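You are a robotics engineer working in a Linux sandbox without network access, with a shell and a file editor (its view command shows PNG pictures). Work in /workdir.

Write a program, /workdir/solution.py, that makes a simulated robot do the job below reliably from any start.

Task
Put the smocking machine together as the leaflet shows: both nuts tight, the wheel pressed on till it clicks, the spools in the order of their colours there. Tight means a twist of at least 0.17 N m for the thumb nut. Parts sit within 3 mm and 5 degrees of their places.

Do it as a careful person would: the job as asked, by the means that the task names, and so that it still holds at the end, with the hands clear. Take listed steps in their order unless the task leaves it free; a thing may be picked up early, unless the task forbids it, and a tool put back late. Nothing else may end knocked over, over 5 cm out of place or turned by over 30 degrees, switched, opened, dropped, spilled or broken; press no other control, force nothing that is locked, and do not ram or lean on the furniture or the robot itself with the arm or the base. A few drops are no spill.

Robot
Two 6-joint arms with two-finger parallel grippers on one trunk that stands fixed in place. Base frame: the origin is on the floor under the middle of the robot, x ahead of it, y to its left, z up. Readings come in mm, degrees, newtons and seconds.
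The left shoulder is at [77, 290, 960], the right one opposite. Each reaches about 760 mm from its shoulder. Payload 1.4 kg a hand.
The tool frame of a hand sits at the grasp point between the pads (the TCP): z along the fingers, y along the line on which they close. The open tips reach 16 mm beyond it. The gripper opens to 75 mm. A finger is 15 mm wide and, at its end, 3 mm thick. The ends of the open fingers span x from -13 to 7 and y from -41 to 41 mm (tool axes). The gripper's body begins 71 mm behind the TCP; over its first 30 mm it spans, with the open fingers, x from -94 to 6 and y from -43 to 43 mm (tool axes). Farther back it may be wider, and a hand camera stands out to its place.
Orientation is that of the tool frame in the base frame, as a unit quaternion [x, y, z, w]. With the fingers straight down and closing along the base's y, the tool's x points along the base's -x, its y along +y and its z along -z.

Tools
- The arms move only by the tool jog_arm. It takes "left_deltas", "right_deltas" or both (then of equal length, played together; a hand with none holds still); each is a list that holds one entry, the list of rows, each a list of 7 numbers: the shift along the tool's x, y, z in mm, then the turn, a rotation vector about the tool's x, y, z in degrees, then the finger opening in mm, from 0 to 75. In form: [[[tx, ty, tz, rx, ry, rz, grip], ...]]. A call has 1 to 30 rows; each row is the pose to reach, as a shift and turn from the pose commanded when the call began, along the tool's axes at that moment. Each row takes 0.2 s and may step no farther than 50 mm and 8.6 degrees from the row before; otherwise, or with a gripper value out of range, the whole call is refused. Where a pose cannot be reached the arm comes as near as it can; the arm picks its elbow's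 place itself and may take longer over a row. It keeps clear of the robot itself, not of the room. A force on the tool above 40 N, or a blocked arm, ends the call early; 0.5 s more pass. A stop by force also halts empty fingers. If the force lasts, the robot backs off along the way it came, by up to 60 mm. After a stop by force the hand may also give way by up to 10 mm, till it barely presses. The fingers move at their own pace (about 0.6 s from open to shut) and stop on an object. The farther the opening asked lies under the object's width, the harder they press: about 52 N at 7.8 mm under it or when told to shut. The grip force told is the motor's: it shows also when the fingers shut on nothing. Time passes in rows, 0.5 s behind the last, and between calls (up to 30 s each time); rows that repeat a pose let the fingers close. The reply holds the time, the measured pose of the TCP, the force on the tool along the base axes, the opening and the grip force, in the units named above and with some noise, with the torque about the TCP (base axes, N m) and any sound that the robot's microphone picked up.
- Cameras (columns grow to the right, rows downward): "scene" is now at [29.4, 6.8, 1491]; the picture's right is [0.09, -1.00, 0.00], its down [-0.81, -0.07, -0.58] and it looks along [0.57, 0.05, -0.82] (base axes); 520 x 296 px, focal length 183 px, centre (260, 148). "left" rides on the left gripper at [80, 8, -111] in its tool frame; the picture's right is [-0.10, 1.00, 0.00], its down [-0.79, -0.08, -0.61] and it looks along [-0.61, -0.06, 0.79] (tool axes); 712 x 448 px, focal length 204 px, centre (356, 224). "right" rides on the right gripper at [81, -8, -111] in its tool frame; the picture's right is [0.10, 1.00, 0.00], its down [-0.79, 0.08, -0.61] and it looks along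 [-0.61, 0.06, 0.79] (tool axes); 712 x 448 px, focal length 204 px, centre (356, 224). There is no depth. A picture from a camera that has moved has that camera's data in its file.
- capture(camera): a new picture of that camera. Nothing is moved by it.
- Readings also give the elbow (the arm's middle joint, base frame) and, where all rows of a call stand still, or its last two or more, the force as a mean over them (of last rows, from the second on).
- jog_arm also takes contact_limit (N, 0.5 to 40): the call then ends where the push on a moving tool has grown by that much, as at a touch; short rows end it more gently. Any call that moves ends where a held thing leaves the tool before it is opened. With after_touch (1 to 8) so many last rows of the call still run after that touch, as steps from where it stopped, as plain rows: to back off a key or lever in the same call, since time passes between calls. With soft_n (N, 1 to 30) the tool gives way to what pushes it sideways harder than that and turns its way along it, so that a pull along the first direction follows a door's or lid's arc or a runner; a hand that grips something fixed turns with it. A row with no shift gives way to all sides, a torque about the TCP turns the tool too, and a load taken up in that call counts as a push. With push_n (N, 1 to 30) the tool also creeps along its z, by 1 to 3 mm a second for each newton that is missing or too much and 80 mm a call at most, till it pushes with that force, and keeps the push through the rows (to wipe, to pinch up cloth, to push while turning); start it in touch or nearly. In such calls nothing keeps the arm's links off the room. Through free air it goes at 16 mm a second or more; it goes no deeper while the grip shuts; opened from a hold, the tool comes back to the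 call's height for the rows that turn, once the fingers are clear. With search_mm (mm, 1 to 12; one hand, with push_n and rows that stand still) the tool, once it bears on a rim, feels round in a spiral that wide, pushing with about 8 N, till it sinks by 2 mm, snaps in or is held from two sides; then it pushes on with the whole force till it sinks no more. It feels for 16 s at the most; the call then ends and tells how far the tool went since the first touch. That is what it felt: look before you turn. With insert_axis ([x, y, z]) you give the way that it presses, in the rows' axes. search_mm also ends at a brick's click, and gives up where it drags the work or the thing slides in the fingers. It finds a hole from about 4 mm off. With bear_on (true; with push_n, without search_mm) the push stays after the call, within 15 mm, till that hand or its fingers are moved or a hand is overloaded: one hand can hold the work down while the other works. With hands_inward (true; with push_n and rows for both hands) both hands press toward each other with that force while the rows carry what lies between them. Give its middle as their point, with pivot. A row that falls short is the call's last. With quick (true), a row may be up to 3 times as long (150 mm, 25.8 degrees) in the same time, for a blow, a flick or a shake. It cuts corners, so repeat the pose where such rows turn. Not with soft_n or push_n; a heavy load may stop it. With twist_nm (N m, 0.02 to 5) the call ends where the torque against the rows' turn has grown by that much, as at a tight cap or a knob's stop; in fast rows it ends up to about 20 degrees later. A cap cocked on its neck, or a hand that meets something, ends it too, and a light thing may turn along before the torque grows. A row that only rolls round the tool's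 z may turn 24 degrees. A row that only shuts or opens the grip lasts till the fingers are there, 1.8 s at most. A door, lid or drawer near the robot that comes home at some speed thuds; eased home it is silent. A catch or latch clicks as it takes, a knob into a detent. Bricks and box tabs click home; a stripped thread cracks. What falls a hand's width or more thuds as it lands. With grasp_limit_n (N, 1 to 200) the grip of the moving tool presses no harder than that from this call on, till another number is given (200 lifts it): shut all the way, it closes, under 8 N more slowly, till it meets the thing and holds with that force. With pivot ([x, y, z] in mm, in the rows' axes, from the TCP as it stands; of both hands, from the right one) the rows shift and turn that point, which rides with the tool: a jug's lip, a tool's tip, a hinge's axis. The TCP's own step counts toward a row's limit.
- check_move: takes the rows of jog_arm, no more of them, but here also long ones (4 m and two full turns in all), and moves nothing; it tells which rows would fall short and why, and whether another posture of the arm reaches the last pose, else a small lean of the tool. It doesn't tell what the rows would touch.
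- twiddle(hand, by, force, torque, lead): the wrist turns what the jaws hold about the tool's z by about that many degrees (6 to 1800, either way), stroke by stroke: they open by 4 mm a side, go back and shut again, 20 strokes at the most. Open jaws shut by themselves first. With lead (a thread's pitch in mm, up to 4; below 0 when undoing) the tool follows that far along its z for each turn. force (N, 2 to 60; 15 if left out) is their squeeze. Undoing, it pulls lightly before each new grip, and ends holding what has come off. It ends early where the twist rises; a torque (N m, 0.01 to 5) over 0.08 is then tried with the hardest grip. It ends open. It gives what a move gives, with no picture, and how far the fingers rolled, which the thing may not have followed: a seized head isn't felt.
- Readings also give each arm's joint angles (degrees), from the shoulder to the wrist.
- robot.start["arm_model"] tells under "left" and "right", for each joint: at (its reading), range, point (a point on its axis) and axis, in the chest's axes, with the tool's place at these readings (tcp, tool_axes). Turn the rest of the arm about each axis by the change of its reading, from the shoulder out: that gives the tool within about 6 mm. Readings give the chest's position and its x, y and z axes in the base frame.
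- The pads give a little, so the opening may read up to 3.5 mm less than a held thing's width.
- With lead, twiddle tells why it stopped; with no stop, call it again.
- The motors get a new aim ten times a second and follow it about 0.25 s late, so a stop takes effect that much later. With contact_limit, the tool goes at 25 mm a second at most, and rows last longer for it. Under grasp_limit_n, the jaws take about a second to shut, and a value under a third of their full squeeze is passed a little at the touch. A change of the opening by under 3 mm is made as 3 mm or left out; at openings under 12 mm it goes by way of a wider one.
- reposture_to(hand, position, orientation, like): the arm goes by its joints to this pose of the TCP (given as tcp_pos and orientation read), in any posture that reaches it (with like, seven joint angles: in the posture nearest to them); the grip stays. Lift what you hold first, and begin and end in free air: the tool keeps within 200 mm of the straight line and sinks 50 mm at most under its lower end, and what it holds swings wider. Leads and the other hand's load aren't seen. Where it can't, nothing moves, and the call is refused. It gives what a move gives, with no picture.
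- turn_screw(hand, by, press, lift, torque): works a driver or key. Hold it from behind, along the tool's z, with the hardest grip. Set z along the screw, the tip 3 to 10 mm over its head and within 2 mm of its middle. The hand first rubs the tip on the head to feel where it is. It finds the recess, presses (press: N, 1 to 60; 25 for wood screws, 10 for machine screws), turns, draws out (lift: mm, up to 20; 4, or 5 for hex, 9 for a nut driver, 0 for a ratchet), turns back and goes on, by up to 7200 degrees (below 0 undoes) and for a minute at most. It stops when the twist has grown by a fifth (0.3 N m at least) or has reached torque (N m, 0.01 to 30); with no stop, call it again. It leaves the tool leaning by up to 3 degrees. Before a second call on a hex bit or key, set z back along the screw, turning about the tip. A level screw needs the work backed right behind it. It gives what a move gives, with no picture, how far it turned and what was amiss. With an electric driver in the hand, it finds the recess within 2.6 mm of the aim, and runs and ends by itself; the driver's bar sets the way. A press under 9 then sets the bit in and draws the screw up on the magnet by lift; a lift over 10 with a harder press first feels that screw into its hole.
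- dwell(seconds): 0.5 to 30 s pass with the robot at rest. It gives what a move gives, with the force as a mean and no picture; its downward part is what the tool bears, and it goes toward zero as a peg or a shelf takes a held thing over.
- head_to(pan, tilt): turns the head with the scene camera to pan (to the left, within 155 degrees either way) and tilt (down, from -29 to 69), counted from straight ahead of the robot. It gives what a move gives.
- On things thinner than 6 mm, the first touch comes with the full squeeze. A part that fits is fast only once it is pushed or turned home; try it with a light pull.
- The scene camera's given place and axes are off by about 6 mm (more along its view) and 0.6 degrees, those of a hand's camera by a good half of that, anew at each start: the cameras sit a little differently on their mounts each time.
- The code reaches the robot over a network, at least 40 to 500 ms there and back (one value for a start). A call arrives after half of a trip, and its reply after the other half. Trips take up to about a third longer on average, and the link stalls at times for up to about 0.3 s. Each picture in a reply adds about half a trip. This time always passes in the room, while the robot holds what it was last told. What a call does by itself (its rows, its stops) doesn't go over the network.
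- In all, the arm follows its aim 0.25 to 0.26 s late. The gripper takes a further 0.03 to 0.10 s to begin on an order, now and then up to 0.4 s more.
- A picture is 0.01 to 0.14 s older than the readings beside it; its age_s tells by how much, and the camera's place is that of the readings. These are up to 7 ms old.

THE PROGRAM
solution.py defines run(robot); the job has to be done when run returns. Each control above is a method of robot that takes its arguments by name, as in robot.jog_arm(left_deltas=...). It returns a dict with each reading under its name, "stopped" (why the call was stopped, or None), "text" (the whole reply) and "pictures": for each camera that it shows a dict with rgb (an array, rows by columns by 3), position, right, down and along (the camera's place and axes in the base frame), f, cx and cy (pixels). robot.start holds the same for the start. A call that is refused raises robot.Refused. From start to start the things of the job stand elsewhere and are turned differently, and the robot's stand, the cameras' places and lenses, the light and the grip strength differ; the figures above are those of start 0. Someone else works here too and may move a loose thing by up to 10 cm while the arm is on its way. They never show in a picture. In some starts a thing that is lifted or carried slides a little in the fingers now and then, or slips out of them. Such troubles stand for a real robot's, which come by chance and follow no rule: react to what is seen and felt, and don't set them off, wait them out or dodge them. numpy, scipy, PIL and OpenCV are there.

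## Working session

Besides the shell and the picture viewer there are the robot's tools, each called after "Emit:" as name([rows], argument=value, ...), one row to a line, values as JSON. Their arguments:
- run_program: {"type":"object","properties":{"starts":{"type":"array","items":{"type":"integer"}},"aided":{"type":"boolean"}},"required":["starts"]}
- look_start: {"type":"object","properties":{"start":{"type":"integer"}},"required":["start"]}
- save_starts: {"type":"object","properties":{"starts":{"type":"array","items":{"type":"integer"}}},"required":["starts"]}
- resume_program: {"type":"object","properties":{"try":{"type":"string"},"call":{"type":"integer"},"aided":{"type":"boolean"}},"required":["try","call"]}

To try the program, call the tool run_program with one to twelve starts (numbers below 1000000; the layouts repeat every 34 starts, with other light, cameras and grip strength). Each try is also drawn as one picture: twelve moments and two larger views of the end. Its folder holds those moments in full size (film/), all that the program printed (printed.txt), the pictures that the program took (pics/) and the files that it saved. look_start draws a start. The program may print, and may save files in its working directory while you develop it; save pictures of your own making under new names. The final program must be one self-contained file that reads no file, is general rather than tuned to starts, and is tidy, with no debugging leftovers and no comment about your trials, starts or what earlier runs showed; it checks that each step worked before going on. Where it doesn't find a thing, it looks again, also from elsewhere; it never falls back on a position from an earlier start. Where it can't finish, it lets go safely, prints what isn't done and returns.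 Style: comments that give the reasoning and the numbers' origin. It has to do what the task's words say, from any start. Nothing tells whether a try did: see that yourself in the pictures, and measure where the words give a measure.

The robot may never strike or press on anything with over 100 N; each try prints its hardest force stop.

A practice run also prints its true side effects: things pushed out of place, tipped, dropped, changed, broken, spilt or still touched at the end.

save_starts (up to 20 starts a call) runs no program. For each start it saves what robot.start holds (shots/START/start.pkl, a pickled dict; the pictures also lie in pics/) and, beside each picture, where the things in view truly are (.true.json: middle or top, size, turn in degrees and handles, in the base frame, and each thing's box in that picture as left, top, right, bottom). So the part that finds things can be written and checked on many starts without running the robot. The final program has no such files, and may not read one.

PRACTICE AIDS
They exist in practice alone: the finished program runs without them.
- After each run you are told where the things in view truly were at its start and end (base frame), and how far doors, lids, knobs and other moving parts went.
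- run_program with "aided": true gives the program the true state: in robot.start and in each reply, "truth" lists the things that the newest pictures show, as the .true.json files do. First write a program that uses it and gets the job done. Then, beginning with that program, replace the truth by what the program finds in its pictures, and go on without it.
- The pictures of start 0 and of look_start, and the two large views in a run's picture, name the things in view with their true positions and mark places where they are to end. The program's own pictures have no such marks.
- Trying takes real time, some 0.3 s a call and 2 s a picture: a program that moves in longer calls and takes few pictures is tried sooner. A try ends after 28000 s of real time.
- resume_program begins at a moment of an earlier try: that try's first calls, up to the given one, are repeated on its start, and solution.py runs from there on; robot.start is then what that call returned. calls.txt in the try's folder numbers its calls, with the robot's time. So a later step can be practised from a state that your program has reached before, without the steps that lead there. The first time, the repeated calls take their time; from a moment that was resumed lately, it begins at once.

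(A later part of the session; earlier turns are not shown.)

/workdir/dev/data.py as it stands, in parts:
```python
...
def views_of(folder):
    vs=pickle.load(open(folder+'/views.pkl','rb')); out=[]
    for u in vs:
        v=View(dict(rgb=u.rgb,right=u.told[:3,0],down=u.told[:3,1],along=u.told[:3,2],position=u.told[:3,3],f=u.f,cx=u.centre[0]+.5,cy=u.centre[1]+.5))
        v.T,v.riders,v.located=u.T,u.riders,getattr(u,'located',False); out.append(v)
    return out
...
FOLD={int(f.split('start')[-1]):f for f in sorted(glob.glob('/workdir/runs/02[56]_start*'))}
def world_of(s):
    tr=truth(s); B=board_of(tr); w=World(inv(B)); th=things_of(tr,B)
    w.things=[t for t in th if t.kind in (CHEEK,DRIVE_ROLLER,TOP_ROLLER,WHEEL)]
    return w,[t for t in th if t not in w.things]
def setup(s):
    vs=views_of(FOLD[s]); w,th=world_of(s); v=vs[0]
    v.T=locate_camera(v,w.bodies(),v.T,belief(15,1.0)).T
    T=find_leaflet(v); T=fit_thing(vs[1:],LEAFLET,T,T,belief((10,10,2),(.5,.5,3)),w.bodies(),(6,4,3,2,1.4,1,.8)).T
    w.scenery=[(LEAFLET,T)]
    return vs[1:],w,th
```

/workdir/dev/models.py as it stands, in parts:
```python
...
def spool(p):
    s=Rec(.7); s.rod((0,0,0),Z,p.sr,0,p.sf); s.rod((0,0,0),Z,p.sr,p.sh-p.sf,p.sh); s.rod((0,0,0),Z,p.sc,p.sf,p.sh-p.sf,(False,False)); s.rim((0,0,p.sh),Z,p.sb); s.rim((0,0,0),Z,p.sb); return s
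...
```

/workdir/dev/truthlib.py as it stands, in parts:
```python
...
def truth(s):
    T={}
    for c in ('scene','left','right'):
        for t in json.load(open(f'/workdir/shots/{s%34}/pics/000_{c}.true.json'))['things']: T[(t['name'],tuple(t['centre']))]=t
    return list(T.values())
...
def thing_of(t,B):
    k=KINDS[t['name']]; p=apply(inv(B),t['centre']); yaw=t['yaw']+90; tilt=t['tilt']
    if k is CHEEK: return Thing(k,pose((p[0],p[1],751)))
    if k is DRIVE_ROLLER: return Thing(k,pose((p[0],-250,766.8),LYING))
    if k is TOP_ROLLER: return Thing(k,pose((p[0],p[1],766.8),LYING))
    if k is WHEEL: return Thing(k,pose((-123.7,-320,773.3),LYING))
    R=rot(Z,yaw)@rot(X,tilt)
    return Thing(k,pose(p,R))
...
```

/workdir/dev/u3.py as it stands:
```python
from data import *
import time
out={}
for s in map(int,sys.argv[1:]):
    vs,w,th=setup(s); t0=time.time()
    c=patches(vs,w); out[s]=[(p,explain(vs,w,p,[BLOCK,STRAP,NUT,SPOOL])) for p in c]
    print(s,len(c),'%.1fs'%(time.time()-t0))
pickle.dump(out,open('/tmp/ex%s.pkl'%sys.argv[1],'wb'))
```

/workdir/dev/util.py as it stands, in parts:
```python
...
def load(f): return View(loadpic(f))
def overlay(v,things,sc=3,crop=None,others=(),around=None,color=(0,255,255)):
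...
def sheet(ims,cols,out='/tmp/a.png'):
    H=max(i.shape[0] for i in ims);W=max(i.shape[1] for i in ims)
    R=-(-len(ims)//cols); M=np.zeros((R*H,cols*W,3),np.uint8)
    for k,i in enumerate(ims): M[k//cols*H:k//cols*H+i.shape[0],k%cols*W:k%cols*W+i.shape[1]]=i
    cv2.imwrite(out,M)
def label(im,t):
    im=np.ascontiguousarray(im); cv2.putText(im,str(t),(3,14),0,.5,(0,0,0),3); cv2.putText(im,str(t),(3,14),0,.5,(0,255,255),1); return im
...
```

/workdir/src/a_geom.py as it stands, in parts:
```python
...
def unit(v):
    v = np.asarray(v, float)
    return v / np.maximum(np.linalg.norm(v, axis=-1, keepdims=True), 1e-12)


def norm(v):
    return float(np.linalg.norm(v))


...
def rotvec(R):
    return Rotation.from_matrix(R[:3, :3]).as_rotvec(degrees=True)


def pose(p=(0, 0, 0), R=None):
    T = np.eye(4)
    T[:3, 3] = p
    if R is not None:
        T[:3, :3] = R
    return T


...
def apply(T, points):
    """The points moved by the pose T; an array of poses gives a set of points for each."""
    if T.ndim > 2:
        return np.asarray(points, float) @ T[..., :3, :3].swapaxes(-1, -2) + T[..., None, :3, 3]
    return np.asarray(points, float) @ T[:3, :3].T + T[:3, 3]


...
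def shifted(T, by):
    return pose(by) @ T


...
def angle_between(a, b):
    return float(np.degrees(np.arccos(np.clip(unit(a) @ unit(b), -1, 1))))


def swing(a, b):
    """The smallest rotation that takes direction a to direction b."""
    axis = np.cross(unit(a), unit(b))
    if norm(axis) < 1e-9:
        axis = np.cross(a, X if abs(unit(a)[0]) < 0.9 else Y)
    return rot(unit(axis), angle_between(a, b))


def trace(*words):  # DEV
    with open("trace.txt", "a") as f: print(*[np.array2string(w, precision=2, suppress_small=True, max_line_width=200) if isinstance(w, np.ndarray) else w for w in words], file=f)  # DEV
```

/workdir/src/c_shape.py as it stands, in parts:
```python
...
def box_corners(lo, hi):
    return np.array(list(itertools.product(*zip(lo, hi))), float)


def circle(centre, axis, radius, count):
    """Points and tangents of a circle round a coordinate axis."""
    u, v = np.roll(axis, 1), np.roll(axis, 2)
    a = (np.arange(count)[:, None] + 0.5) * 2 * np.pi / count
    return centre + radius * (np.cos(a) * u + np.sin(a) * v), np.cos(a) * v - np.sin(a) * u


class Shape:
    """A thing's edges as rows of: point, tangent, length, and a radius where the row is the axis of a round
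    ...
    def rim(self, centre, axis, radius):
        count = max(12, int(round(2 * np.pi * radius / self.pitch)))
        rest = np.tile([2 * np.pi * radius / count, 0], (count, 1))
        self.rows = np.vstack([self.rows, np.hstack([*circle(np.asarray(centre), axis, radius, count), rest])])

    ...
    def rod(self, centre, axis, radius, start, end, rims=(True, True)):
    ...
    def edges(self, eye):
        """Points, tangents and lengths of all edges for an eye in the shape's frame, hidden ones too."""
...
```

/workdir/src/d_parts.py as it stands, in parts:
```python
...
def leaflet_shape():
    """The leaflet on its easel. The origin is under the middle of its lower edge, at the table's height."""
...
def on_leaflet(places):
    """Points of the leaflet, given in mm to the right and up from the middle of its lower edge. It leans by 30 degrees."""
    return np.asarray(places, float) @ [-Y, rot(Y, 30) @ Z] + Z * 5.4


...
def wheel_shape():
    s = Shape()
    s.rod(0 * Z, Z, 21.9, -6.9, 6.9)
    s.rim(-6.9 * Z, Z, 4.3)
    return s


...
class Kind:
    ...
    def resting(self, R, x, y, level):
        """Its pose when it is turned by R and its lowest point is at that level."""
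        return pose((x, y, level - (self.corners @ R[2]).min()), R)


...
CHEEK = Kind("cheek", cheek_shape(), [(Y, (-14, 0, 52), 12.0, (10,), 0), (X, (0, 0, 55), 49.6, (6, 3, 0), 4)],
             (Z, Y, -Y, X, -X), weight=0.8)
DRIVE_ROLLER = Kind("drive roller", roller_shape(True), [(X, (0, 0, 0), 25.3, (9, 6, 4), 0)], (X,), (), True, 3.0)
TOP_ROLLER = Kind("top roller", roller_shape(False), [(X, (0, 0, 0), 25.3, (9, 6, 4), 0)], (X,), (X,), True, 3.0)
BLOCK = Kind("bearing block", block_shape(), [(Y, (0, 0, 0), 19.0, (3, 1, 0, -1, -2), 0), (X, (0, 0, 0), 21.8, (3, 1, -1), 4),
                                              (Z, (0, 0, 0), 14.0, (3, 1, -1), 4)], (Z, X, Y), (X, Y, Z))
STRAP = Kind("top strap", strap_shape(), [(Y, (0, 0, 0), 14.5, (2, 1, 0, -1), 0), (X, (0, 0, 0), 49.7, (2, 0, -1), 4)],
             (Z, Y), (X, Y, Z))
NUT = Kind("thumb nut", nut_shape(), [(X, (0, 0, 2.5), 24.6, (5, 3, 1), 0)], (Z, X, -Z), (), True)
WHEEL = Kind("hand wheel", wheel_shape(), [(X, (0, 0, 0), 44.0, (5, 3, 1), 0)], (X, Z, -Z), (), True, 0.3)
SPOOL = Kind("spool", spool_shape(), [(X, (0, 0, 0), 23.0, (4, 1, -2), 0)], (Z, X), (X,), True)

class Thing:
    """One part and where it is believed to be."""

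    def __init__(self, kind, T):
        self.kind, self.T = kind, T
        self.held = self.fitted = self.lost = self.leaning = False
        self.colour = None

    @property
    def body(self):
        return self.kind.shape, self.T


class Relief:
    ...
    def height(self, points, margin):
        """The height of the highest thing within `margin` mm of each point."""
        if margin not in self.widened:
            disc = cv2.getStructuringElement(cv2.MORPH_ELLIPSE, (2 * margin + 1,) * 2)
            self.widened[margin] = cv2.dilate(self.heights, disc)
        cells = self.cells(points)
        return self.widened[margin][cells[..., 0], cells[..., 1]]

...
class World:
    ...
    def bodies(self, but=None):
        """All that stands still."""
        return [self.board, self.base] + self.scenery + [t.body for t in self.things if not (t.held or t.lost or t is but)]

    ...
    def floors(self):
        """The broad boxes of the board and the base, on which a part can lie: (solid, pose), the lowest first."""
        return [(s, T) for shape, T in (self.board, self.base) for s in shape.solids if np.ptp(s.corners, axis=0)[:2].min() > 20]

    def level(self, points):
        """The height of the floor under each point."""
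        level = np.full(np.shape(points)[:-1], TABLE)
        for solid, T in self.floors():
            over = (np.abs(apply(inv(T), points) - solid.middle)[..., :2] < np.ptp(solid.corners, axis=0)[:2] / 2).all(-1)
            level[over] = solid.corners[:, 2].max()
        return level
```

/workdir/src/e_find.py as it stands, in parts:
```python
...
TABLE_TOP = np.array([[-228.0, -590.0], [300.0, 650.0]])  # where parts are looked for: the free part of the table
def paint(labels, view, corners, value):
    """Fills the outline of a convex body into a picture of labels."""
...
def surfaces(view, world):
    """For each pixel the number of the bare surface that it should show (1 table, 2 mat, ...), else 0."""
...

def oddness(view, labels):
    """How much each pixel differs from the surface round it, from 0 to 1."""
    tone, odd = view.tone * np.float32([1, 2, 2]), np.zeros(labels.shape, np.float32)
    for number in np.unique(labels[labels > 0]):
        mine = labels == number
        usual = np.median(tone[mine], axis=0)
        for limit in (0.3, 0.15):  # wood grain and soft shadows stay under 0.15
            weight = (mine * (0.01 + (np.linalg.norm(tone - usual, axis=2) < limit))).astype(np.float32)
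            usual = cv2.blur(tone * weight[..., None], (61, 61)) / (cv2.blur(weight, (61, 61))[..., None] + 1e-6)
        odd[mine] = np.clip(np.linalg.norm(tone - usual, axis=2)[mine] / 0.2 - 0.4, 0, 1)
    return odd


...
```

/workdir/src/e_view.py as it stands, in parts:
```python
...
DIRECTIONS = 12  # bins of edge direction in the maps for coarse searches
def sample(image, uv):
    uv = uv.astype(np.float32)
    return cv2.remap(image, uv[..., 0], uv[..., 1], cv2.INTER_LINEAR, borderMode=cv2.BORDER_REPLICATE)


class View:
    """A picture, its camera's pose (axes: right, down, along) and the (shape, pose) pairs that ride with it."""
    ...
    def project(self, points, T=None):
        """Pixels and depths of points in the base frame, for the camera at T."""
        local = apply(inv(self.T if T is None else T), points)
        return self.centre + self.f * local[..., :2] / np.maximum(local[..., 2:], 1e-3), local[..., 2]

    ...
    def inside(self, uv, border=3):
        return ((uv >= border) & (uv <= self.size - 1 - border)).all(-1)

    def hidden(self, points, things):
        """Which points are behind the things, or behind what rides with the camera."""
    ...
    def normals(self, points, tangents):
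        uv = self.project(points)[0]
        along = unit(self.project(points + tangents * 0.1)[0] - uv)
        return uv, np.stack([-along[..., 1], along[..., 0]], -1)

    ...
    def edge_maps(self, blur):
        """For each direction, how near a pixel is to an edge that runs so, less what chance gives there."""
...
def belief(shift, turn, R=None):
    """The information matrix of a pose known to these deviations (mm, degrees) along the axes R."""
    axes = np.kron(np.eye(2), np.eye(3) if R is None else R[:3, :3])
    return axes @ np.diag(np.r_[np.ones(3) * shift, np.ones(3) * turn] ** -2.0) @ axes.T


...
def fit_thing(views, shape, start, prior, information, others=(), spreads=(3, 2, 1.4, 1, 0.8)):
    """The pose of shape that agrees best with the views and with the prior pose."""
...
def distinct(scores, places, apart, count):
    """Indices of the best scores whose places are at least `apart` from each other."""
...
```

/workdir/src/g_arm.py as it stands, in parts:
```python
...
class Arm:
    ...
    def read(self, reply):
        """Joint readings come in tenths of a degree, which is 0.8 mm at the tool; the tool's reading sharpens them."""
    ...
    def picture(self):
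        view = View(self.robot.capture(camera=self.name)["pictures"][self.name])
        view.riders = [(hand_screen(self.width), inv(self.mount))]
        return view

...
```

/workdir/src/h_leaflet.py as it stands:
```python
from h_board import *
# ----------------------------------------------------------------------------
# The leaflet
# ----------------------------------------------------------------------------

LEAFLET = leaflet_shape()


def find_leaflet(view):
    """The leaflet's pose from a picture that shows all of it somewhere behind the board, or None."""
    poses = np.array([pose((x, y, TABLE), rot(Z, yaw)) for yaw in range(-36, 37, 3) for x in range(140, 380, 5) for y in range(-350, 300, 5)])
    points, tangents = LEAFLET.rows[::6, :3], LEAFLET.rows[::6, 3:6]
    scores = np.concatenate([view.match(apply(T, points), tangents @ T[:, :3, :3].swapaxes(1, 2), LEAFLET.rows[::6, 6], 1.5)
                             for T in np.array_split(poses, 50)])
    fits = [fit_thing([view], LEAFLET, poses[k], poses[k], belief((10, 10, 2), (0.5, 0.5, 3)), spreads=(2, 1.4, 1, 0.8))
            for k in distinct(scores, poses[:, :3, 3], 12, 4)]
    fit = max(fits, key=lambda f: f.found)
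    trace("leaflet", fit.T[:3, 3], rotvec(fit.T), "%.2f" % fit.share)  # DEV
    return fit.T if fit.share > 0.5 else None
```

View /tmp/a.png

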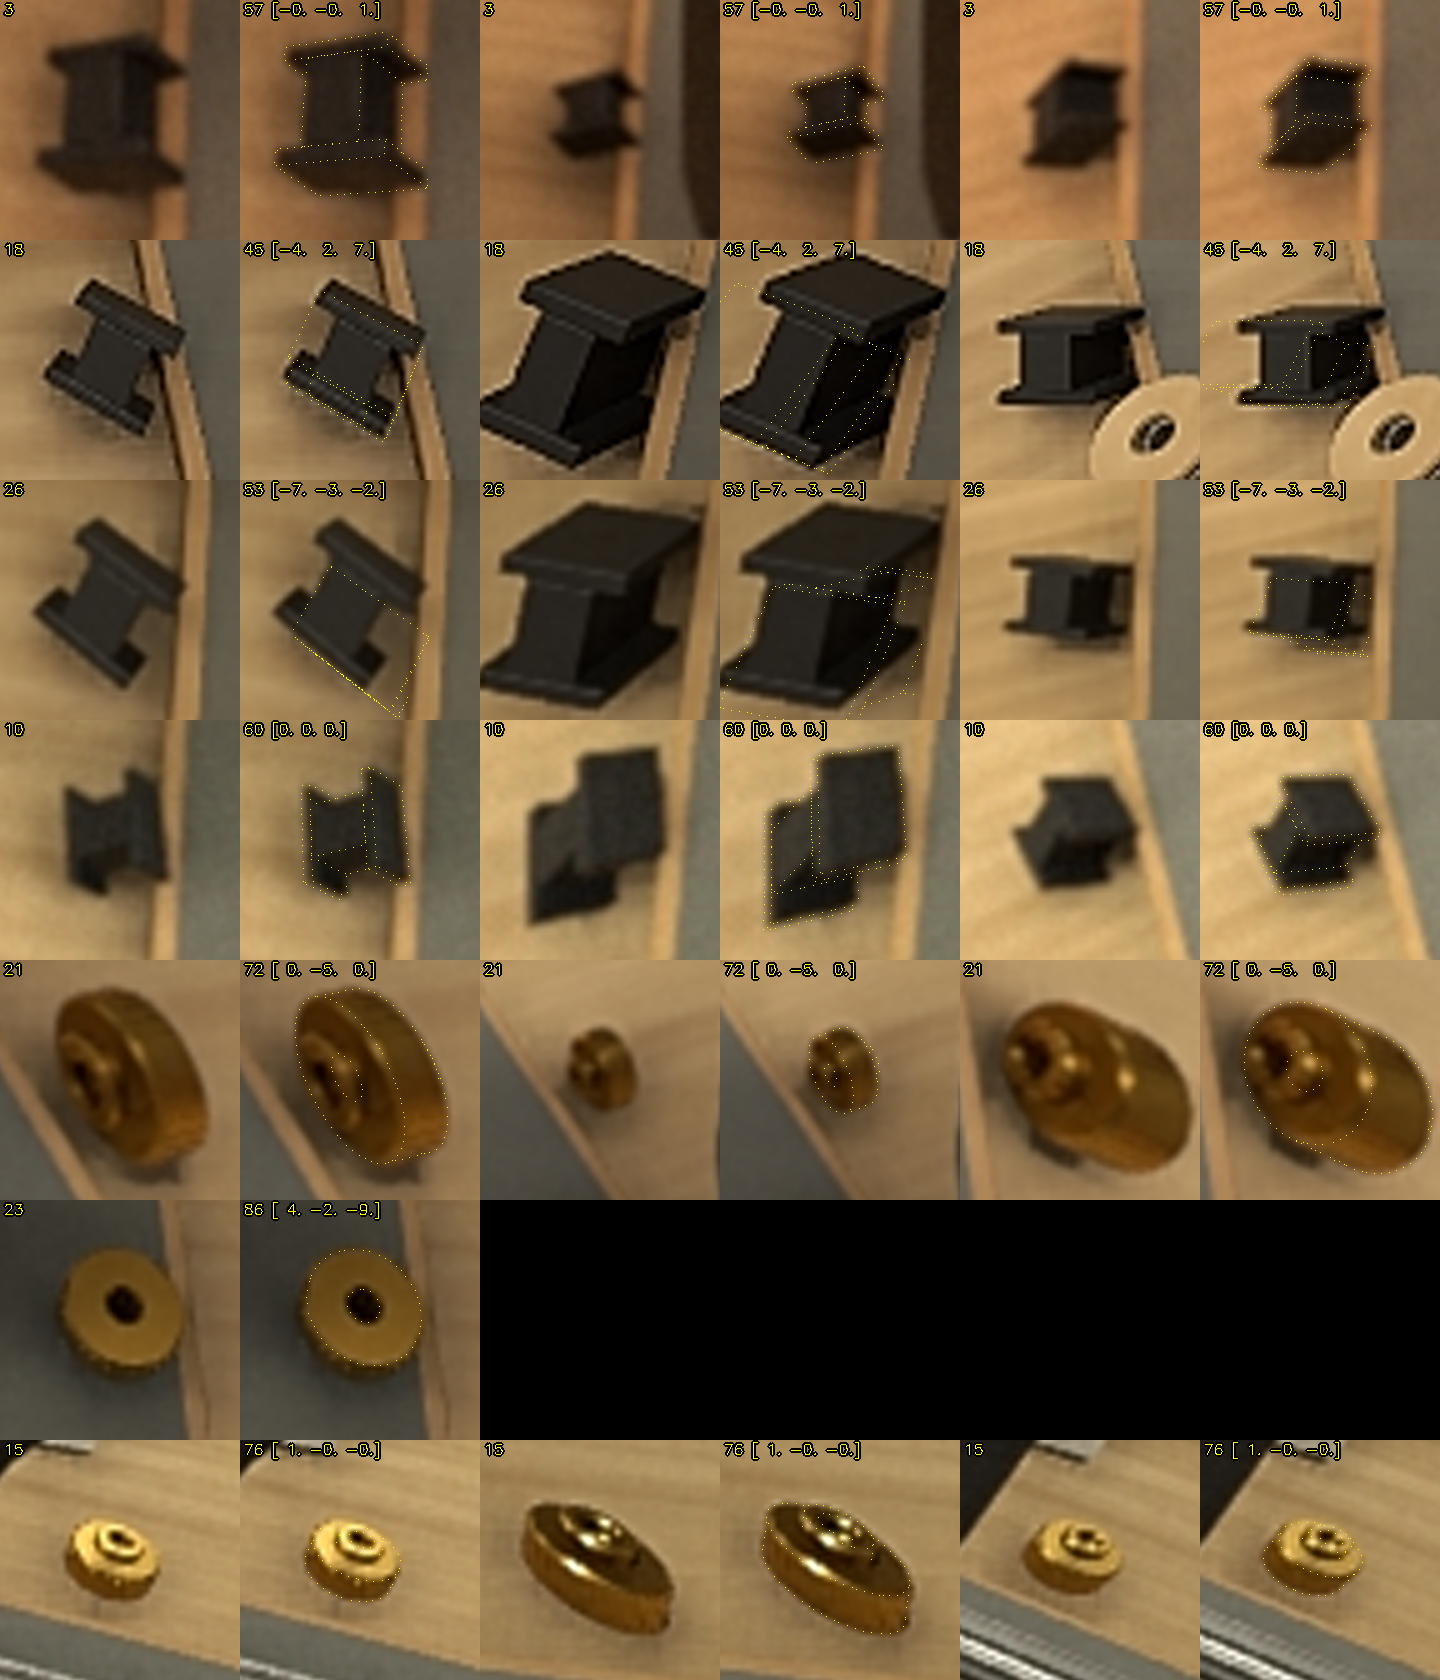

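```bash
cd /workdir && python - <<'E'
s=open('src/e_find.py').read()
i=s.index('def oddness(')
s=s[:i]+'''def oddness(view, world):
    """For each pixel whether it differs from the surface round it: from -1 (no) to 1 (yes), 0 where there is no telling."""
    labels = surfaces(view, world)
    tone, odd = view.tone * np.float32([1, 2, 2]), np.zeros(labels.shape, np.float32)
    for number in np.unique(labels[labels > 0]):
        mine = labels == number
        usual = np.median(tone[mine], axis=0)
        for limit in (0.3, 0.15):  # wood grain and soft shadows stay under 0.15
            weight = (mine * (0.01 + (np.linalg.norm(tone - usual, axis=2) < limit))).astype(np.float32)
            usual = cv2.blur(tone * weight[..., None], (61, 61)) / (cv2.blur(weight, (61, 61))[..., None] + 1e-6)
        odd[mine] = np.clip((np.linalg.norm(tone - usual, axis=2)[mine] - 0.18) / 0.1, -1, 1)
    return odd


def sharpness(view, points):
    """Pixels per mm at these points; 0 outside the picture."""
    uv, depth = view.project(points)
    return view.inside(uv, 6) * (depth > 20) * view.f / np.linalg.norm(points - view.T[:3, 3], axis=-1)


def patches(views, world):
    """Places where the views agree that something lies that is not known, the plainest first."""
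    x, y = np.meshgrid(*[np.arange(lo, hi, 2.0) for lo, hi in TABLE_TOP.T], indexing="ij")
    grid = np.stack([x, y, x], -1)
    grid[..., 2] = world.level(grid) + 4
    bare = world.relief().height(grid, 0) < grid[..., 2]
    total, weights = 0, 0
    for view in views:
        view.odd = oddness(view, world)
        uv = view.project(grid)[0]
        weight = bare * sharpness(view, grid).clip(0, 1.5) ** 3
        total = total + weight * sample(np.maximum(view.odd, 0), uv)
        weights = weights + weight * sample(np.abs(view.odd), uv)
    mean = cv2.GaussianBlur(total, (0, 0), 2.5) / (cv2.GaussianBlur(weights, (0, 0), 2.5) + 0.05)
    mean *= cv2.GaussianBlur(np.float32(bare), (0, 0), 2.5)
    patches.map = mean  # DEV
    peaks = (mean == cv2.dilate(mean, np.ones((5, 5)))) & (mean > 0.4)
    _, _, stats, middles = cv2.connectedComponentsWithStats(np.uint8(mean > 0.5))
    for column, row in middles[1:][stats[1:, cv2.CC_STAT_AREA] > 150]:  # a long part's peak may be far from its middle
        peaks[int(row), int(column)] = True
    return grid[peaks][distinct(mean[peaks], grid[peaks], 11, 30)] if peaks.any() else []


def best_views(views, point, others, count):
    """The views that show the surroundings of a point largest and least hidden."""
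    near = point + box_corners((-9, -9, 0), (9, 9, 10))
    worth = np.array([(sharpness(v, near).clip(0, 1.3) * ~v.hidden(near, others)).mean() for v in views])
    return [views[k] for k in np.argsort(-worth)[:count] if worth[k] > max(0.3, 0.4 * worth.max())]


def close_up(view, spot, radius):
    """What lies round a spot, redrawn at one pixel a mm as if the camera looked straight at it."""
    eye = view.T[:3, 3]
    R = swing(view.T[:3, 2], spot - eye) @ view.T[:3, :3]
    u, v = np.meshgrid(*[np.arange(-radius, radius) + 0.5] * 2)
    uv = view.project(spot + u[..., None] * R[:, 0] + v[..., None] * R[:, 1])[0]
    rgb = cv2.GaussianBlur(view.rgb, (0, 0), 0.35 * view.f / view.project(spot)[1])
    near = View(dict(rgb=sample(rgb, uv), position=eye, right=R[:, 0], down=R[:, 1], along=R[:, 2], f=norm(spot - eye), cx=radius, cy=radius))
    near.riders = [(shape, inv(near.T) @ view.T @ T) for shape, T in view.riders]
    near.odd = sample(view.odd, uv) * view.inside(uv)
    return near


def postures(kind, spot, world):
    """The ways in which a part may lie at a spot, as (pose, leaning). Next to a step it may lean on that, tipped
    over one of its own edges."""
    ways = circle(0 * Z, Z, 1.0, 24)[0]
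    levels = world.level(spot + ways * 24)
    uphill, found = unit((levels - levels.mean()) @ ways), []
    for rest in kind.rests:
        period = 0 if kind.round and abs(rest[2, 2]) > 0.9 else 180 if len(kind.flips) > 1 else 360
        reach = np.linalg.norm((kind.corners @ rest.T)[:, :2], axis=1).max()
        for yaw in np.linspace(0, period, int(np.radians(period) * reach / 4.5) + 1, endpoint=False):
            R = rot(Z, yaw)
            found += [(kind.resting(R @ rest, *spot[:2], level), False) for level in np.unique(levels)]
            for side, lean in itertools.product((R @ X, -R @ X, R @ Y, -R @ Y) if period else [uphill], (14, 30, 44)):
                if side @ uphill > 0.3:
                    found.append((kind.resting(rot(np.cross(side, Z), lean) @ R @ rest, *spot[:2], levels.min()), True))
    return found


def silhouette(view, shape, T):
    mask = np.zeros(view.size[::-1], np.uint8)
    for solid in shape.solids:
        paint(mask, view, apply(T, solid.corners), 1)
    return mask


def best_shift(views, kind, T, reach=16):
    """The score of the level shift of the pose T that agrees best with close-ups, and the shifted pose."""
    shifts = np.zeros(((reach + 1) ** 2, 3))
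    shifts[:, :2], score = np.mgrid[-reach:reach + 1:2, -reach:reach + 1:2].reshape(2, -1).T, 0
    for view in views:
        points, tangents, weights = view.edges([(kind.shape, T)])
        uv, normal = view.normals(points, tangents)
        k = np.round(np.arctan2(normal[:, 1], normal[:, 0]) * DIRECTIONS / np.pi).astype(int) % DIRECTIONS
        moves = view.project(T[:3, 3] + shifts)[0] - view.project(T[:3, 3])[0]
        at = np.round(uv + moves[:, None]).clip(0, view.size - 1).astype(int)
        score = score + (view.edge_maps(1.4)[k, at[..., 1], at[..., 0]] - 0.07) @ weights
        covered = cv2.matchTemplate(np.pad(view.odd, reach), np.float32(silhouette(view, kind.shape, T)), cv2.TM_CCORR)
        score = score + 0.02 * sample(covered, moves[None] + reach)[0]
    return score.max(), shifted(T, shifts[score.argmax()])


def resting_belief(leaning, doubt):
    """What is known of a part's pose before it is looked at: lying flat fixes its height and tilt."""
    return belief((doubt, doubt, 1.5 if leaning else 0.15), (6, 6, 2 * doubt) if leaning else (0.4, 0.4, 2 * doubt))


class Offer:
    """One explanation of a patch. Its score counts the pixels of edge that are found, less a third for each that
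    should be, and a twentieth for each pixel of its area that stands out."""

    def __init__(self, views, kind, T, leaning, others):
        fit = fit_thing(views, kind.shape, T, T, resting_belief(leaning, 4), others, (3, 2, 1.3, 0.9))
        masks = [silhouette(view, kind.shape, fit.T) > 0 for view in views]
        covered = sum(view.odd[mask].sum() for view, mask in zip(views, masks))
        self.kind, self.T, self.leaning, self.share = kind, fit.T, leaning, fit.share
        self.odd = covered / max(sum(mask.sum() for mask in masks), 1)
        self.score = (fit.found - fit.visible / 3 + covered / 20) / len(views) * (0.9 if leaning else 1)

    def rests(self, world, relief):
        """Whether a part can lie so: it touches what is under it, and is not inside anything but a thin peg."""
        cloud = apply(self.T, self.kind.cloud)
        above = cloud[:, 2] - relief.height(cloud, 0)
        if self.leaning:
            return (above < -2).mean() < 0.04 and (cloud[:, 2] - relief.height(cloud, 2))[cloud[:, 2] > cloud[:, 2].min() + 4].min() < 3
        return (above < -2).mean() < 0.08 and np.abs(world.level(self.T[:3, 3] + box_corners((-3, -3, 0), (3, 3, 0))) - cloud[:, 2].min()).min() < 1.5


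def explain(views, world, spot, kinds):
    """What may lie at a spot, the best offer first."""
    others, relief = world.bodies(), world.relief()
    radius = int(max(np.linalg.norm(kind.corners, axis=1).max() for kind in kinds)) + 26
    views = [close_up(view, spot, radius) for view in best_views(views, spot, others, 4)]
    if not views:
        return []
    others = [(shape, T) for shape, T in others if any(norm(apply(T, s.middle) - spot) < s.radius + 120 for s in shape.solids)]
    guesses = [(*best_shift(views[:3], kind, T), kind, leaning) for kind in kinds for T, leaning in postures(kind, spot, world)]
    guesses.sort(key=lambda guess: -guess[0])
    offers = [Offer(views, kind, T, leaning, others) for kind, leaning in itertools.product(kinds, (False, True))
              for score, T, *_ in [g for g in guesses if g[2] is kind and g[3] == leaning][:5] if score > max(0, 0.55 * guesses[0][0])]
    return sorted((offer for offer in offers if offer.rests(world, relief)), key=lambda offer: -offer.score)
'''
open('src/e_find.py','w').write(s)
E
cd dev && export OMP_NUM_THREADS=1 && cat > u4.py <<'E'
from data import *
out={}
for f in ('/tmp/ex1.pkl','/tmp/ex17.pkl'): out.update(pickle.load(open(f,'rb')))
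d=lambda o:'%s%d,%d,%d%s'%(o.kind.name.split()[-1][:2],o.score,o.share*10,o.odd*10,'L'*o.leaning)
for s,res in out.items():
    w,th=world_of(s); F=[f for p,fs in res for f in fs]; line=''
    for t in th:
        near=[f for f in F if norm(f.T[:2,3]-t.T[:2,3])<22]
        good=[f for f in near if f.kind is t.kind and norm(f.T[:3,3]-t.T[:3,3])<3]; bad=[f for f in near if not any(f is g for g in good)]
        g=max(good,key=lambda o:o.score) if good else None; b=max(bad,key=lambda o:o.score) if bad else None
        line+=' '+(d(g) if g else '--')+('/'+d(b) if b and (not g or b.score>.7*g.score) else '')
    far=[f for f in F if min(norm(f.T[:2,3]-t.T[:2,3]) for t in th)>=22]
    b=max(far,key=lambda o:o.score) if far else None
    print(s,line,'|',b and (d(b),b.T[:2,3].round()))
E
(python u3.py 1 21 23 3 10 12 13 15 & python u3.py 17 18 19 25 26 32 6 8; wait) | tr '\n' ';'; echo; python u4.py
```

```text
17 18 50.9s;18 20 59.9s;19 22 57.0s;25 23 73.0s;26 20 58.8s;32 18 54.3s;6 22 66.1s;8 20 44.5s;1 18 49.4s;21 20 65.3s;23 22 40.7s;3 19 43.2s;10 19 60.3s;12 21 77.9s;13 22 80.7s;15 23 62.6s;
1  bl95,6,7 st148,8,5 bl103,6,9 st134,8,5 sp154,8,7 sp106,7,1 sp154,8,8 sp117,7,2 sp159,8,8 nu76,6,9 nu59,7,7L/bl48,4,6L | ('nu37,5,4', array([-113., -336.]))
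21  bl118,7,8 st102,7,8 bl115,7,3 st130,8,3 sp131,7,6 sp125,7,4 sp156,8,7 sp161,8,9 sp115,7,4 nu90,7,9 nu80,6,9/nu77,7,9 | ('bl-11,3,-3', array([-69., -95.]))
23  bl103,6,8 st157,9,6L bl80,6,8 st149,8,7 sp161,8,9 sp164,8,9 sp157,7,9 sp93,6,8/bl73,5,9 sp95,6,7 nu89,7,9 nu72,6,8/sp62,4,7 | ('st62,6,2L', array([-136., -344.]))
3  bl62,5,7L st115,8,5 bl73,5,9/bl65,5,7 st142,7,7 sp142,7,9 sp136,7,6 sp144,7,8 sp138,7,9 sp131,7,7 nu83,7,9 nu93,8,9 | ('nu37,5,3', array([-114., -336.]))
10  bl82,6,7L st134,8,7 bl75,5,7 st154,9,7 sp162,8,9 sp104,7,3 sp156,7,9 sp117,7,2 sp55,5,1 nu81,7,9 nu85,7,7 | ('st77,6,0', array([-126., -334.]))
12  bl104,6,9 st124,8,9 bl93,6,8 st157,8,7 sp172,8,9 sp164,8,8 sp133,7,7 sp93,7,1 sp158,8,8 nu85,7,9 nu80,8,5 | ('st36,5,0', array([-126., -334.]))
13  bl107,7,7 st107,7,6L bl99,6,7 st163,8,8 sp176,8,9 sp156,8,9 sp164,8,9 sp173,8,9 sp115,7,1 nu91,7,9 nu85,7,9 | ('st86,7,1', array([-126., -334.]))
15  bl101,7,5 st130,8,5 bl100,6,8 st153,8,7 sp154,8,9 sp142,7,8 sp166,8,9 sp103,7,2 sp147,7,8 nu79,7,8 nu78,7,9 | ('st87,6,2', array([-126., -334.]))
17  bl74,6,4 st117,8,4 bl114,7,8 st159,8,8 sp156,8,8 sp159,8,8 sp165,8,9 sp115,7,3 sp137,7,6 nu88,7,9 nu73,6,8 | ('st19,4,0', array([-130., -344.]))
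18  bl110,7,9 st150,8,6 bl82,6,7L st165,9,7 sp177,8,9 sp176,8,9 sp155,8,9 sp159,8,9 sp141,8,5 nu78,7,9 nu82,7,9/nu66,6,9 | ('nu42,6,3', array([-114., -336.]))
19  bl93,6,7 st141,8,6 bl80,6,6 st90,7,0 sp148,7,8 sp113,7,1 sp158,8,9 sp156,8,8 sp157,7,8 nu73,6,9 nu74,7,5/sp70,6,4L | ('st58,6,1', array([-123., -333.]))
25  bl99,7,7 st112,8,4 bl116,7,9 st132,8,6 sp152,8,7 sp114,7,3 sp160,8,9 sp103,7,1 sp156,7,8 nu88,7,9 nu81,7,7/nu74,7,7 | ('nu44,6,3', array([-131., -337.]))
26  bl78,6,9L st100,7,9 bl106,6,9 st100,7,2 sp152,8,8 sp133,8,1 sp158,8,9 sp160,8,9 sp107,7,3 nu83,7,9 nu86,7,9 | ('st50,6,-1L', array([-129., -344.]))
32  bl88,6,8 st153,9,7L/st124,7,7L bl96,6,7 st116,8,6 sp170,8,9 sp76,6,1 sp169,8,9 sp93,6,3 sp123,7,3 nu93,8,9 nu93,8,9 | ('nu4,4,-3L', array([101., 265.]))
6  bl95,6,9 st138,8,5 bl104,6,8 st143,8,6 sp157,8,8 sp146,7,8 sp161,8,9 sp84,5,8L/sp82,5,8 -- nu76,6,9 nu84,7,9 | ('bl11,3,1', array([-120., -346.]))
8  bl98,6,7 st122,8,5 bl103,6,8 st135,8,7 sp160,8,9 sp160,8,9 sp151,8,7 sp151,7,9 sp107,7,2 nu79,7,9 nu60,7,7L/sp47,5,3 | ('bl42,5,4', array([  44., -321.]))
```

```bash
cd /workdir/dev && export OMP_NUM_THREADS=1 && python - <<'E'
from data import *
ims=[]
for s in (13,15):
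    vs,w,th=setup(s); t=w.things[[x.kind for x in w.things].index(WHEEL)]
    for v in best_views(vs,t.T[:3,3]+Z*25,w.bodies(),3):
        ims.append(label(overlay(v,[t.body,w.board],4,around=(t.T[:3,3],42)),s))
    for half in (6.9,7.5,8):
        sh=Shape(); sh.rod(0*Z,Z,21.9,-half,half); f=fit_thing(vs[-6:],sh,t.T,t.T,belief(3,3),w.bodies(t)); print(s,half,'%.2f'%f.share,f.T[:3,3],rotvec(f.T[:3,:3]@LYING.T))
    print([x for x in truth(s) if x['name']=='hand wheel'])
vs,w,th=setup(6)
for v in best_views(vs,th[8].T[:3,3],w.bodies(),2): ims.append(label(overlay(v,[],4,around=(th[8].T[:3,3],42)),6))
sheet(ims,4)
E
```

```text
13 6.9 0.76 [-123.25 -320.33  772.61] [-3.67  0.01  0.29]
13 7.5 0.86 [-123.56 -319.9   772.73] [-1.84  0.   -0.01]
13 8 0.76 [-123.52 -320.2   772.24] [-0.76 -0.01 -0.43]
[{'name': 'hand wheel', 'centre': [337.0, -370.0, 773.0], 'size': [44.0, 44.0, 16.0], 'yaw': 180.0, 'tilt': 90, 'foot_top_z': [749.0, 796.0], 'box': [123, 133, 161, 166]}]
15 6.9 0.72 [-123.29 -319.93  772.64] [-2.66 -0.   -0.6 ]
15 7.5 0.82 [-123.58 -319.87  772.75] [-1.75  0.01 -0.15]
15 8 0.71 [-123.51 -320.19  772.27] [-0.72 -0.01 -0.27]
[{'name': 'hand wheel', 'centre': [386.0, -370.0, 773.0], 'size': [44.0, 44.0, 16.0], 'yaw': 180.0, 'tilt': 90, 'foot_top_z': [749.0, 796.0], 'box': [189, 138, 215, 167]}]
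```

View /tmp/a.png

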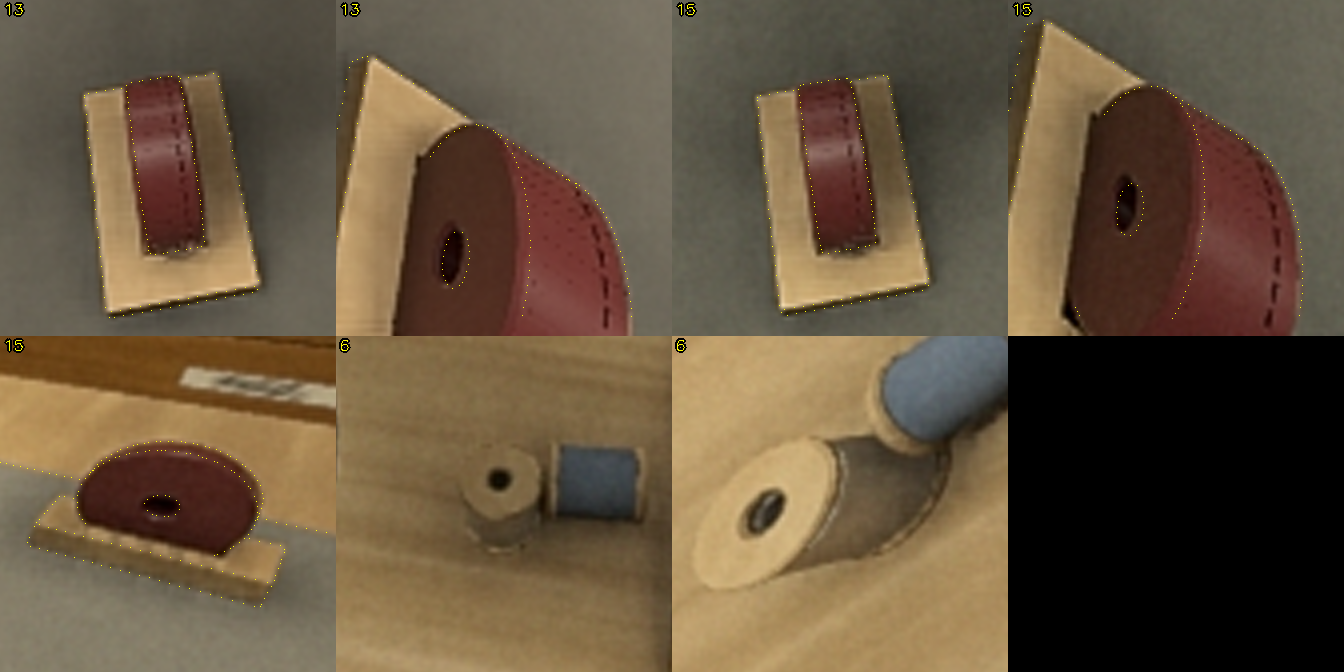

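```bash
cd /workdir && python - <<'E'
s=open('src/d_parts.py').read()
s=s.replace("np.ptp(s.corners, axis=0)[:2].min() > 20]","np.ptp(s.corners, axis=0)[:2].min() > 45]")
s=s.replace('''    s.rod(0 * Z, Z, 21.9, -6.9, 6.9)
    s.rim(-6.9 * Z, Z, 4.3)''','''    s.rod(0 * Z, Z, 21.9, -7.6, 7.6)
    s.rim(-7.9 * Z, Z, 4.2)''')
open('src/d_parts.py','w').write(s)
s=open('src/e_find.py').read()
s+='''

def shade(view, points):
    """The logarithm of the red, green and blue at these points; the 8 keeps the grain of dark areas down."""
    return np.log(sample(view.rgb, view.project(points)[0][None])[0] + 8.0)


def thread_colour(views, world, spool):
    """The colour of a spool's thread. It is taken against the grey mat, since each camera has its own cast."""
    round_it = circle(0 * Z, Z, 1.0, 36)[0]
    normals = np.tile(round_it, (5, 1)) @ spool.T[:3, :3].T
    points = apply(spool.T, np.vstack([round_it * 11.2 + Z * z for z in (-8, -4, 0, 4, 8)]))
    colours = []
    for view in views:
        facing = (normals * unit(view.T[:3, 3] - points)).sum(1) * sharpness(view, points) > 0.25
        seen = points[facing & ~view.hidden(points, world.bodies())]
        mat = view.rgb[surfaces(view, world) == 2] if len(seen) else []
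        if len(mat) > 1000:
            colours.append(shade(view, seen) - np.log(np.median(mat, axis=0) + 8))
    return np.median(np.vstack(colours), axis=0) if colours else None


def place_lost(views, world):
    """Gives the lost parts their places, as far as the views show them. A part that is found hides its own patch
    and edges from the search for the next."""
    def accept(offer):
        thing = next((t for t in world.things if t.lost and t.kind is offer.kind), None)
        if thing and offer.rests(world, world.relief()):
            others = world.bodies()
            thing.T = fit_thing(best_views(views, offer.T[:3, 3], others, 4), thing.kind.shape, offer.T, offer.T,
                                resting_belief(offer.leaning, 1.5), others, (1.5, 1, 0.8)).T
            thing.lost, thing.leaning = False, offer.leaning
            found.append(thing)
            trace("found", thing.kind.name, thing.T[:3, 3], offer.leaning, "%d %.2f %.2f" % (offer.score, offer.share, offer.odd))  # DEV

    found = []
    for least_score in (70, 45):  # true parts score 55 to 175, shadows and the board's corners under 45
        doubtful = []
        for spot in patches(views, world) if any(t.lost for t in world.things) else []:
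            kinds = [kind for kind in PARTS if any(t.lost and t.kind is kind for t in world.things)]
            if kinds and not any(norm((spot - t.T[:3, 3])[:2]) < 40 and np.linalg.norm((apply(t.T, t.kind.cloud) - spot)[:, :2], axis=1).min() < 5 for t in found):
                for offer in explain(views, world, spot, kinds)[:1]:
                    if offer.score > 70 and offer.share > 0.6 and offer.odd > 0.5:
                        accept(offer)
                    elif offer.score > least_score and offer.share > 0.5 and offer.odd > -0.1:
                        doubtful.append(offer)
        for offer in sorted(doubtful, key=lambda offer: -offer.score):
            accept(offer)
    for thing in found:
        if thing.kind is SPOOL:
            thing.colour = thread_colour(views, world, thing)
'''
open('src/e_find.py','w').write(s)
s=open('src/d_parts.py').read()
s=s.replace('''

class Thing:''','''PARTS = {CHEEK: 2, DRIVE_ROLLER: 1, BLOCK: 2, TOP_ROLLER: 1, STRAP: 2, NUT: 2, WHEEL: 1, SPOOL: 5}


class Thing:''')
open('src/d_parts.py','w').write(s)
s=open('src/h_leaflet.py').read()
s+='''

def drawn_colours(view):
    """The threads' colours in the leaflet's drawing of the finished machine, from the left, against its paper."""
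    spread = np.mgrid[-2:2.1:0.5, -2:2.1:0.5].reshape(2, -1).T
    paper = np.median(shade(view, apply(view.leaflet, on_leaflet(spread * 3 + (-70, 70)))), axis=0)
    return np.array([np.median(shade(view, apply(view.leaflet, on_leaflet(spread + place))), axis=0) - paper for place in DRAWN_THREADS])
'''
s=s.replace('LEAFLET = leaflet_shape()\n','LEAFLET = leaflet_shape()\nDRAWN_THREADS = np.linspace((-63.7, 43.3), (-8.1, 25.5), 5)\n')
open('src/h_leaflet.py','w').write(s)
E
sed -i 's/pose((-123.7,-320,773.3),LYING)/pose((-123.5,-320,772.7),LYING)/' dev/truthlib.py
cd dev && export OMP_NUM_THREADS=1 && cat > u6.py <<'E'
from data import *
import time
out={}
for s in map(int,sys.argv[1:]):
    vs,w,th=setup(s); t0=time.time()
    for t in th:
        n=Thing(t.kind,np.eye(4)); n.lost=True; w.things.append(n)
    place_lost(vs,w); line=''
    for t in th:
        c=[u for u in w.things if u.kind is t.kind and not u.lost]; u=min(c,key=lambda u:norm(u.T[:3,3]-t.T[:3,3]))
        line+=' %s%.1f%s'%(t.kind.name.split()[-1][:2],norm(u.T[:3,3]-t.T[:3,3]),'L'*u.leaning)
    print(s,line,'%.0fs'%(time.time()-t0),flush=True)
    v=vs[-1]; T=w.scenery[0][1]; v.leaflet=fit_thing([v],LEAFLET,T,T,belief(2,.5),spreads=(2,1.4,1,.8)).T
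    out[s]=(w.things,drawn_colours(v))
pickle.dump(out,open('/tmp/pl%s.pkl'%sys.argv[1],'wb'))
E
(python u6.py 1 21 23 3 10 12 13 15 & python u6.py 17 18 19 25 26 32 6 8; wait)
```

```text
17  bl0.3 st0.6L bl0.3 st0.7 sp0.4 sp0.3 sp0.3 sp1.0 sp0.1 nu0.3 nu0.8 35s
1  bl0.3 st0.5 bl0.2 st0.3 sp0.3 sp0.7 sp0.2 sp0.4 sp0.4 nu0.4 nu0.2L 37s
18  bl0.1 st0.6 bl0.5L st0.3 sp0.2 sp0.2 sp0.2 sp0.3 sp0.5 nu0.4 nu0.7 44s
21  bl0.5 st0.6 bl0.2 st0.6 sp0.3 sp0.4 sp0.3 sp0.3 sp0.5 nu0.5 nu0.2 45s
23  bl0.3 st1.7L bl0.2 st0.5 sp0.3 sp0.3 sp0.3 sp0.8 sp0.9 nu0.3 nu0.4 27s
19  bl0.2 st0.5 bl0.4 st0.1 sp0.3 sp0.2 sp0.2 sp0.2 sp0.3 nu0.4 nu0.9 52s
3  bl0.8L st0.4 bl0.6 st0.7 sp0.3 sp0.6 sp0.4 sp0.3 sp0.6 nu0.3 nu0.4 48s
25  bl0.2 st0.5 bl0.8 st0.7 sp0.5 sp0.5 sp0.3 sp0.8 sp0.5 nu0.3 nu1.0 44s
10  bl0.6L st0.6 bl0.3 st0.4 sp0.4 sp0.6 sp0.1 sp0.2 sp0.4 nu0.3 nu0.3 53s
26  bl0.8L st0.6 bl0.7 st0.3 sp0.3 sp0.2 sp0.2 sp0.4 sp0.4 nu0.3 nu0.2 35s
32  bl0.5 st1.1L bl0.3 st0.3 sp0.2 sp0.7 sp0.2 sp0.2 sp0.4 nu0.5 nu0.4 35s
12  bl0.2 st0.4 bl0.1 st0.5 sp0.3 sp0.4 sp0.1 sp0.3 sp0.5 nu0.3 nu0.2 41s
13  bl0.3 st0.2L bl0.5 st0.5 sp0.5 sp0.1 sp0.2 sp0.2 sp0.3 nu0.5 nu0.4 29s
6  bl0.5 st0.3 bl0.2 st0.4 sp0.3 sp0.2 sp0.4 sp0.7 sp0.2 nu0.3 nu0.4 36s
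15  bl0.2 st0.5 bl0.1 st0.6 sp0.3 sp0.2 sp0.2 sp0.3 sp0.4 nu0.5 nu0.6 36s
8  bl0.3 st0.1 bl0.4 st0.2 sp0.2 sp0.3 sp0.2 sp0.2 sp0.6 nu0.4 nu0.3L 39s
```

```bash
cd /workdir/dev && ls ../src && export OMP_NUM_THREADS=1 && python - <<'E'
from data import *
from scipy.optimize import linear_sum_assignment as lsa
out={}
for f in ('/tmp/pl1.pkl','/tmp/pl17.pkl'): out.update(pickle.load(open(f,'rb')))
M=np.array([[.1,1,.5],[.17,-1,.5],[.07,0,-1]])
for s,(things,drawn) in out.items():
    C=np.array([t.colour for t in things if t.kind is SPOOL])
    a,b=(drawn-drawn.mean(0))@M,(C-C.mean(0))@M
    D=((a[:,None]-b)**2).sum(2)
    P=sorted((D[range(5),p].sum(),p) for p in itertools.permutations(range(5)))
    print(s,'%.3f %.3f'%(P[0][0],P[1][0]),[i for i in range(5) if P[0][1][i]!=P[1][1][i]], '' if s not in (1,3,6,25) else '\n%s\n%s'%((a*100).round().astype(int).tolist(),(b[list(P[0][1])]*100).round().astype(int).tolist()))
    for t in things:
        if t.leaning: print('    ',t.kind.name,t.T[:3,3],'tilt',min(angle_between(t.T[2,:3],k*e) for e in np.eye(3) for k in (1,-1)))
E
```

```text
__pycache__
a_geom.py
b_joints.py
c_shape.py
d_parts.py
e_find.py
e_view.py
f_hand.py
g_arm.py
h_board.py
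h_leaflet.py
i_plan.py
j_carry.py
k_seat.py
1 0.802 0.876 [2, 4] 
[[-1, 24, -1], [0, 11, 42], [-3, -14, -8], [-8, -17, -26], [12, -4, -8]]
[[0, 31, -19], [-5, 17, 121], [-3, -19, -25], [-6, -20, -48], [15, -9, -30]]
     thumb nut [-198.   -271.04  750.84] tilt 44.23713928998494
21 0.811 0.899 [2, 4] 
23 0.630 0.743 [2, 3] 
     top strap [-183.87  386.35  751.99] tilt 16.476951954267765
3 0.312 0.366 [2, 3] 
[[-1, 25, -2], [1, 11, 49], [-3, -14, -9], [-8, -16, -29], [11, -6, -9]]
[[0, 31, -15], [-3, 11, 98], [-2, -20, -24], [-8, -16, -37], [14, -6, -23]]
     bearing block [-27.39 407.98 752.68] tilt 33.35274262127485
10 0.538 0.632 [2, 4] 
     bearing block [ 30.95 410.01 751.56] tilt 36.263370527889144
12 0.305 0.367 [2, 4] 
13 0.248 0.322 [2, 4] 
     top strap [-201.83  363.01  750.84] tilt 13.526785558195328
15 0.255 0.325 [2, 3] 
17 0.400 0.462 [2, 3] 
     top strap [116.87 352.9  753.54] tilt 0.7358566798859731
18 0.309 0.385 [2, 4] 
     bearing block [  0.13 409.3  751.39] tilt 34.91354601917759
19 0.409 0.473 [2, 4] 
25 0.326 0.391 [2, 4] 
[[-1, 30, -3], [0, 12, 57], [-3, -16, -11], [-8, -20, -33], [11, -6, -10]]
[[-1, 32, -17], [-3, 12, 107], [-3, -21, -24], [-3, -17, -41], [10, -7, -26]]
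26 0.454 0.510 [2, 4] 
     bearing block [ -2.63 413.33 751.37] tilt 32.9460130961488
32 0.406 0.463 [2, 4] 
     top strap [-177.31  414.38  749.33] tilt 16.138898908714108
6 0.378 0.450 [2, 4] 
[[-1, 28, -3], [0, 11, 55], [-3, -16, -10], [-8, -18, -33], [12, -6, -10]]
[[-2, 31, -15], [-9, 10, 106], [-6, -17, -21], [8, -21, -55], [9, -3, -15]]
8 0.432 0.485 [2, 4] 
     thumb nut [-198.07 -346.18  751.16] tilt 45.005027610130355
```

```bash
cd /workdir/dev && export OMP_NUM_THREADS=1 && python - <<'E'
from data import *
out={}
for f in ('/tmp/pl1.pkl','/tmp/pl17.pkl'): out.update(pickle.load(open(f,'rb')))
M=np.array([[.3,1,.5],[.5,-1,.5],[.2,0,-1]])
def f1(C,w):
    x=C@M; x=x-np.median(x,axis=0); return np.tanh(x/np.array([.6,.25,.25]))*[w,1,1]
def f2(C,w):
    x=C@M; x=np.tanh((x-np.median(x,axis=0))/np.array([.6,.25,.25])); x-=x.mean(0); return x/x.std(0)*[w,1,1]
def f3(C,w):
    x=np.exp(C); x=x/x.mean(0); x=np.c_[np.log(x.mean(1)),(x/x.sum(1,keepdims=True))@M[:,1:]]; x-=x.mean(0); return x/x.std(0)*[w,1,1]
for f in (f1,f2,f3):
  for w in (.3,.5,.7):
    r=[];ps=[]
    for s,(things,drawn) in out.items():
        C=np.array([t.colour for t in things if t.kind is SPOOL])
        D=((f(drawn,w)[:,None]-f(C,w))**2).sum(2)
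        P=sorted((D[range(5),p].sum(),p) for p in itertools.permutations(range(5)))
        r.append(P[1][0]/P[0][0]); ps.append(P[0][1])
    print(f.__name__,w,np.round(sorted(r)[:5],1),np.median(r).round(1),hash(tuple(ps))%1000)
ims=[]
for s,p in list(zip(out,ps)):
    vs=views_of(FOLD[s])[1:]; w,_=world_of(s); sp=[t for t in out[s][0] if t.kind is SPOOL]
    for k in p:
        t=sp[k]; v=max(vs,key=lambda v:sharpness(v,t.T[:3,3])*(not v.hidden(t.T[None,:3,3],w.bodies())[0])*np.sin(np.radians(angle_between(v.T[:3,3]-t.T[:3,3],t.T[:3,2]))))
        v.odd=np.zeros(v.rgb.shape[:2],'f4'); ims.append(cv2.resize(close_up(v,t.T[:3,3],22).rgb[::-1,::-1,::-1],None,fx=1.6,fy=1.6))
    ims.append(ims[-1]*0)
sheet(ims,18)
E
```

```text
f1 0.3 [2.1 2.3 2.4 2.6 3.3] 5.0 978
f1 0.5 [2.  2.5 2.7 2.8 3.7] 5.3 978
f1 0.7 [2.  2.4 3.2 3.2 3.5] 5.7 978
f2 0.3 [3.1 3.4 4.6 5.  5.4] 9.3 978
f2 0.5 [2.  2.5 4.1 4.9 5.7] 7.7 978
f2 0.7 [1.3 1.7 3.  3.8 4.5] 5.8 978
f3 0.3 [2.  2.2 2.4 2.7 2.9] 3.6 978
f3 0.5 [1.4 1.8 2.  2.1 2.1] 2.9 978
f3 0.7 [1.  1.3 1.4 1.7 1.7] 2.6 978
```

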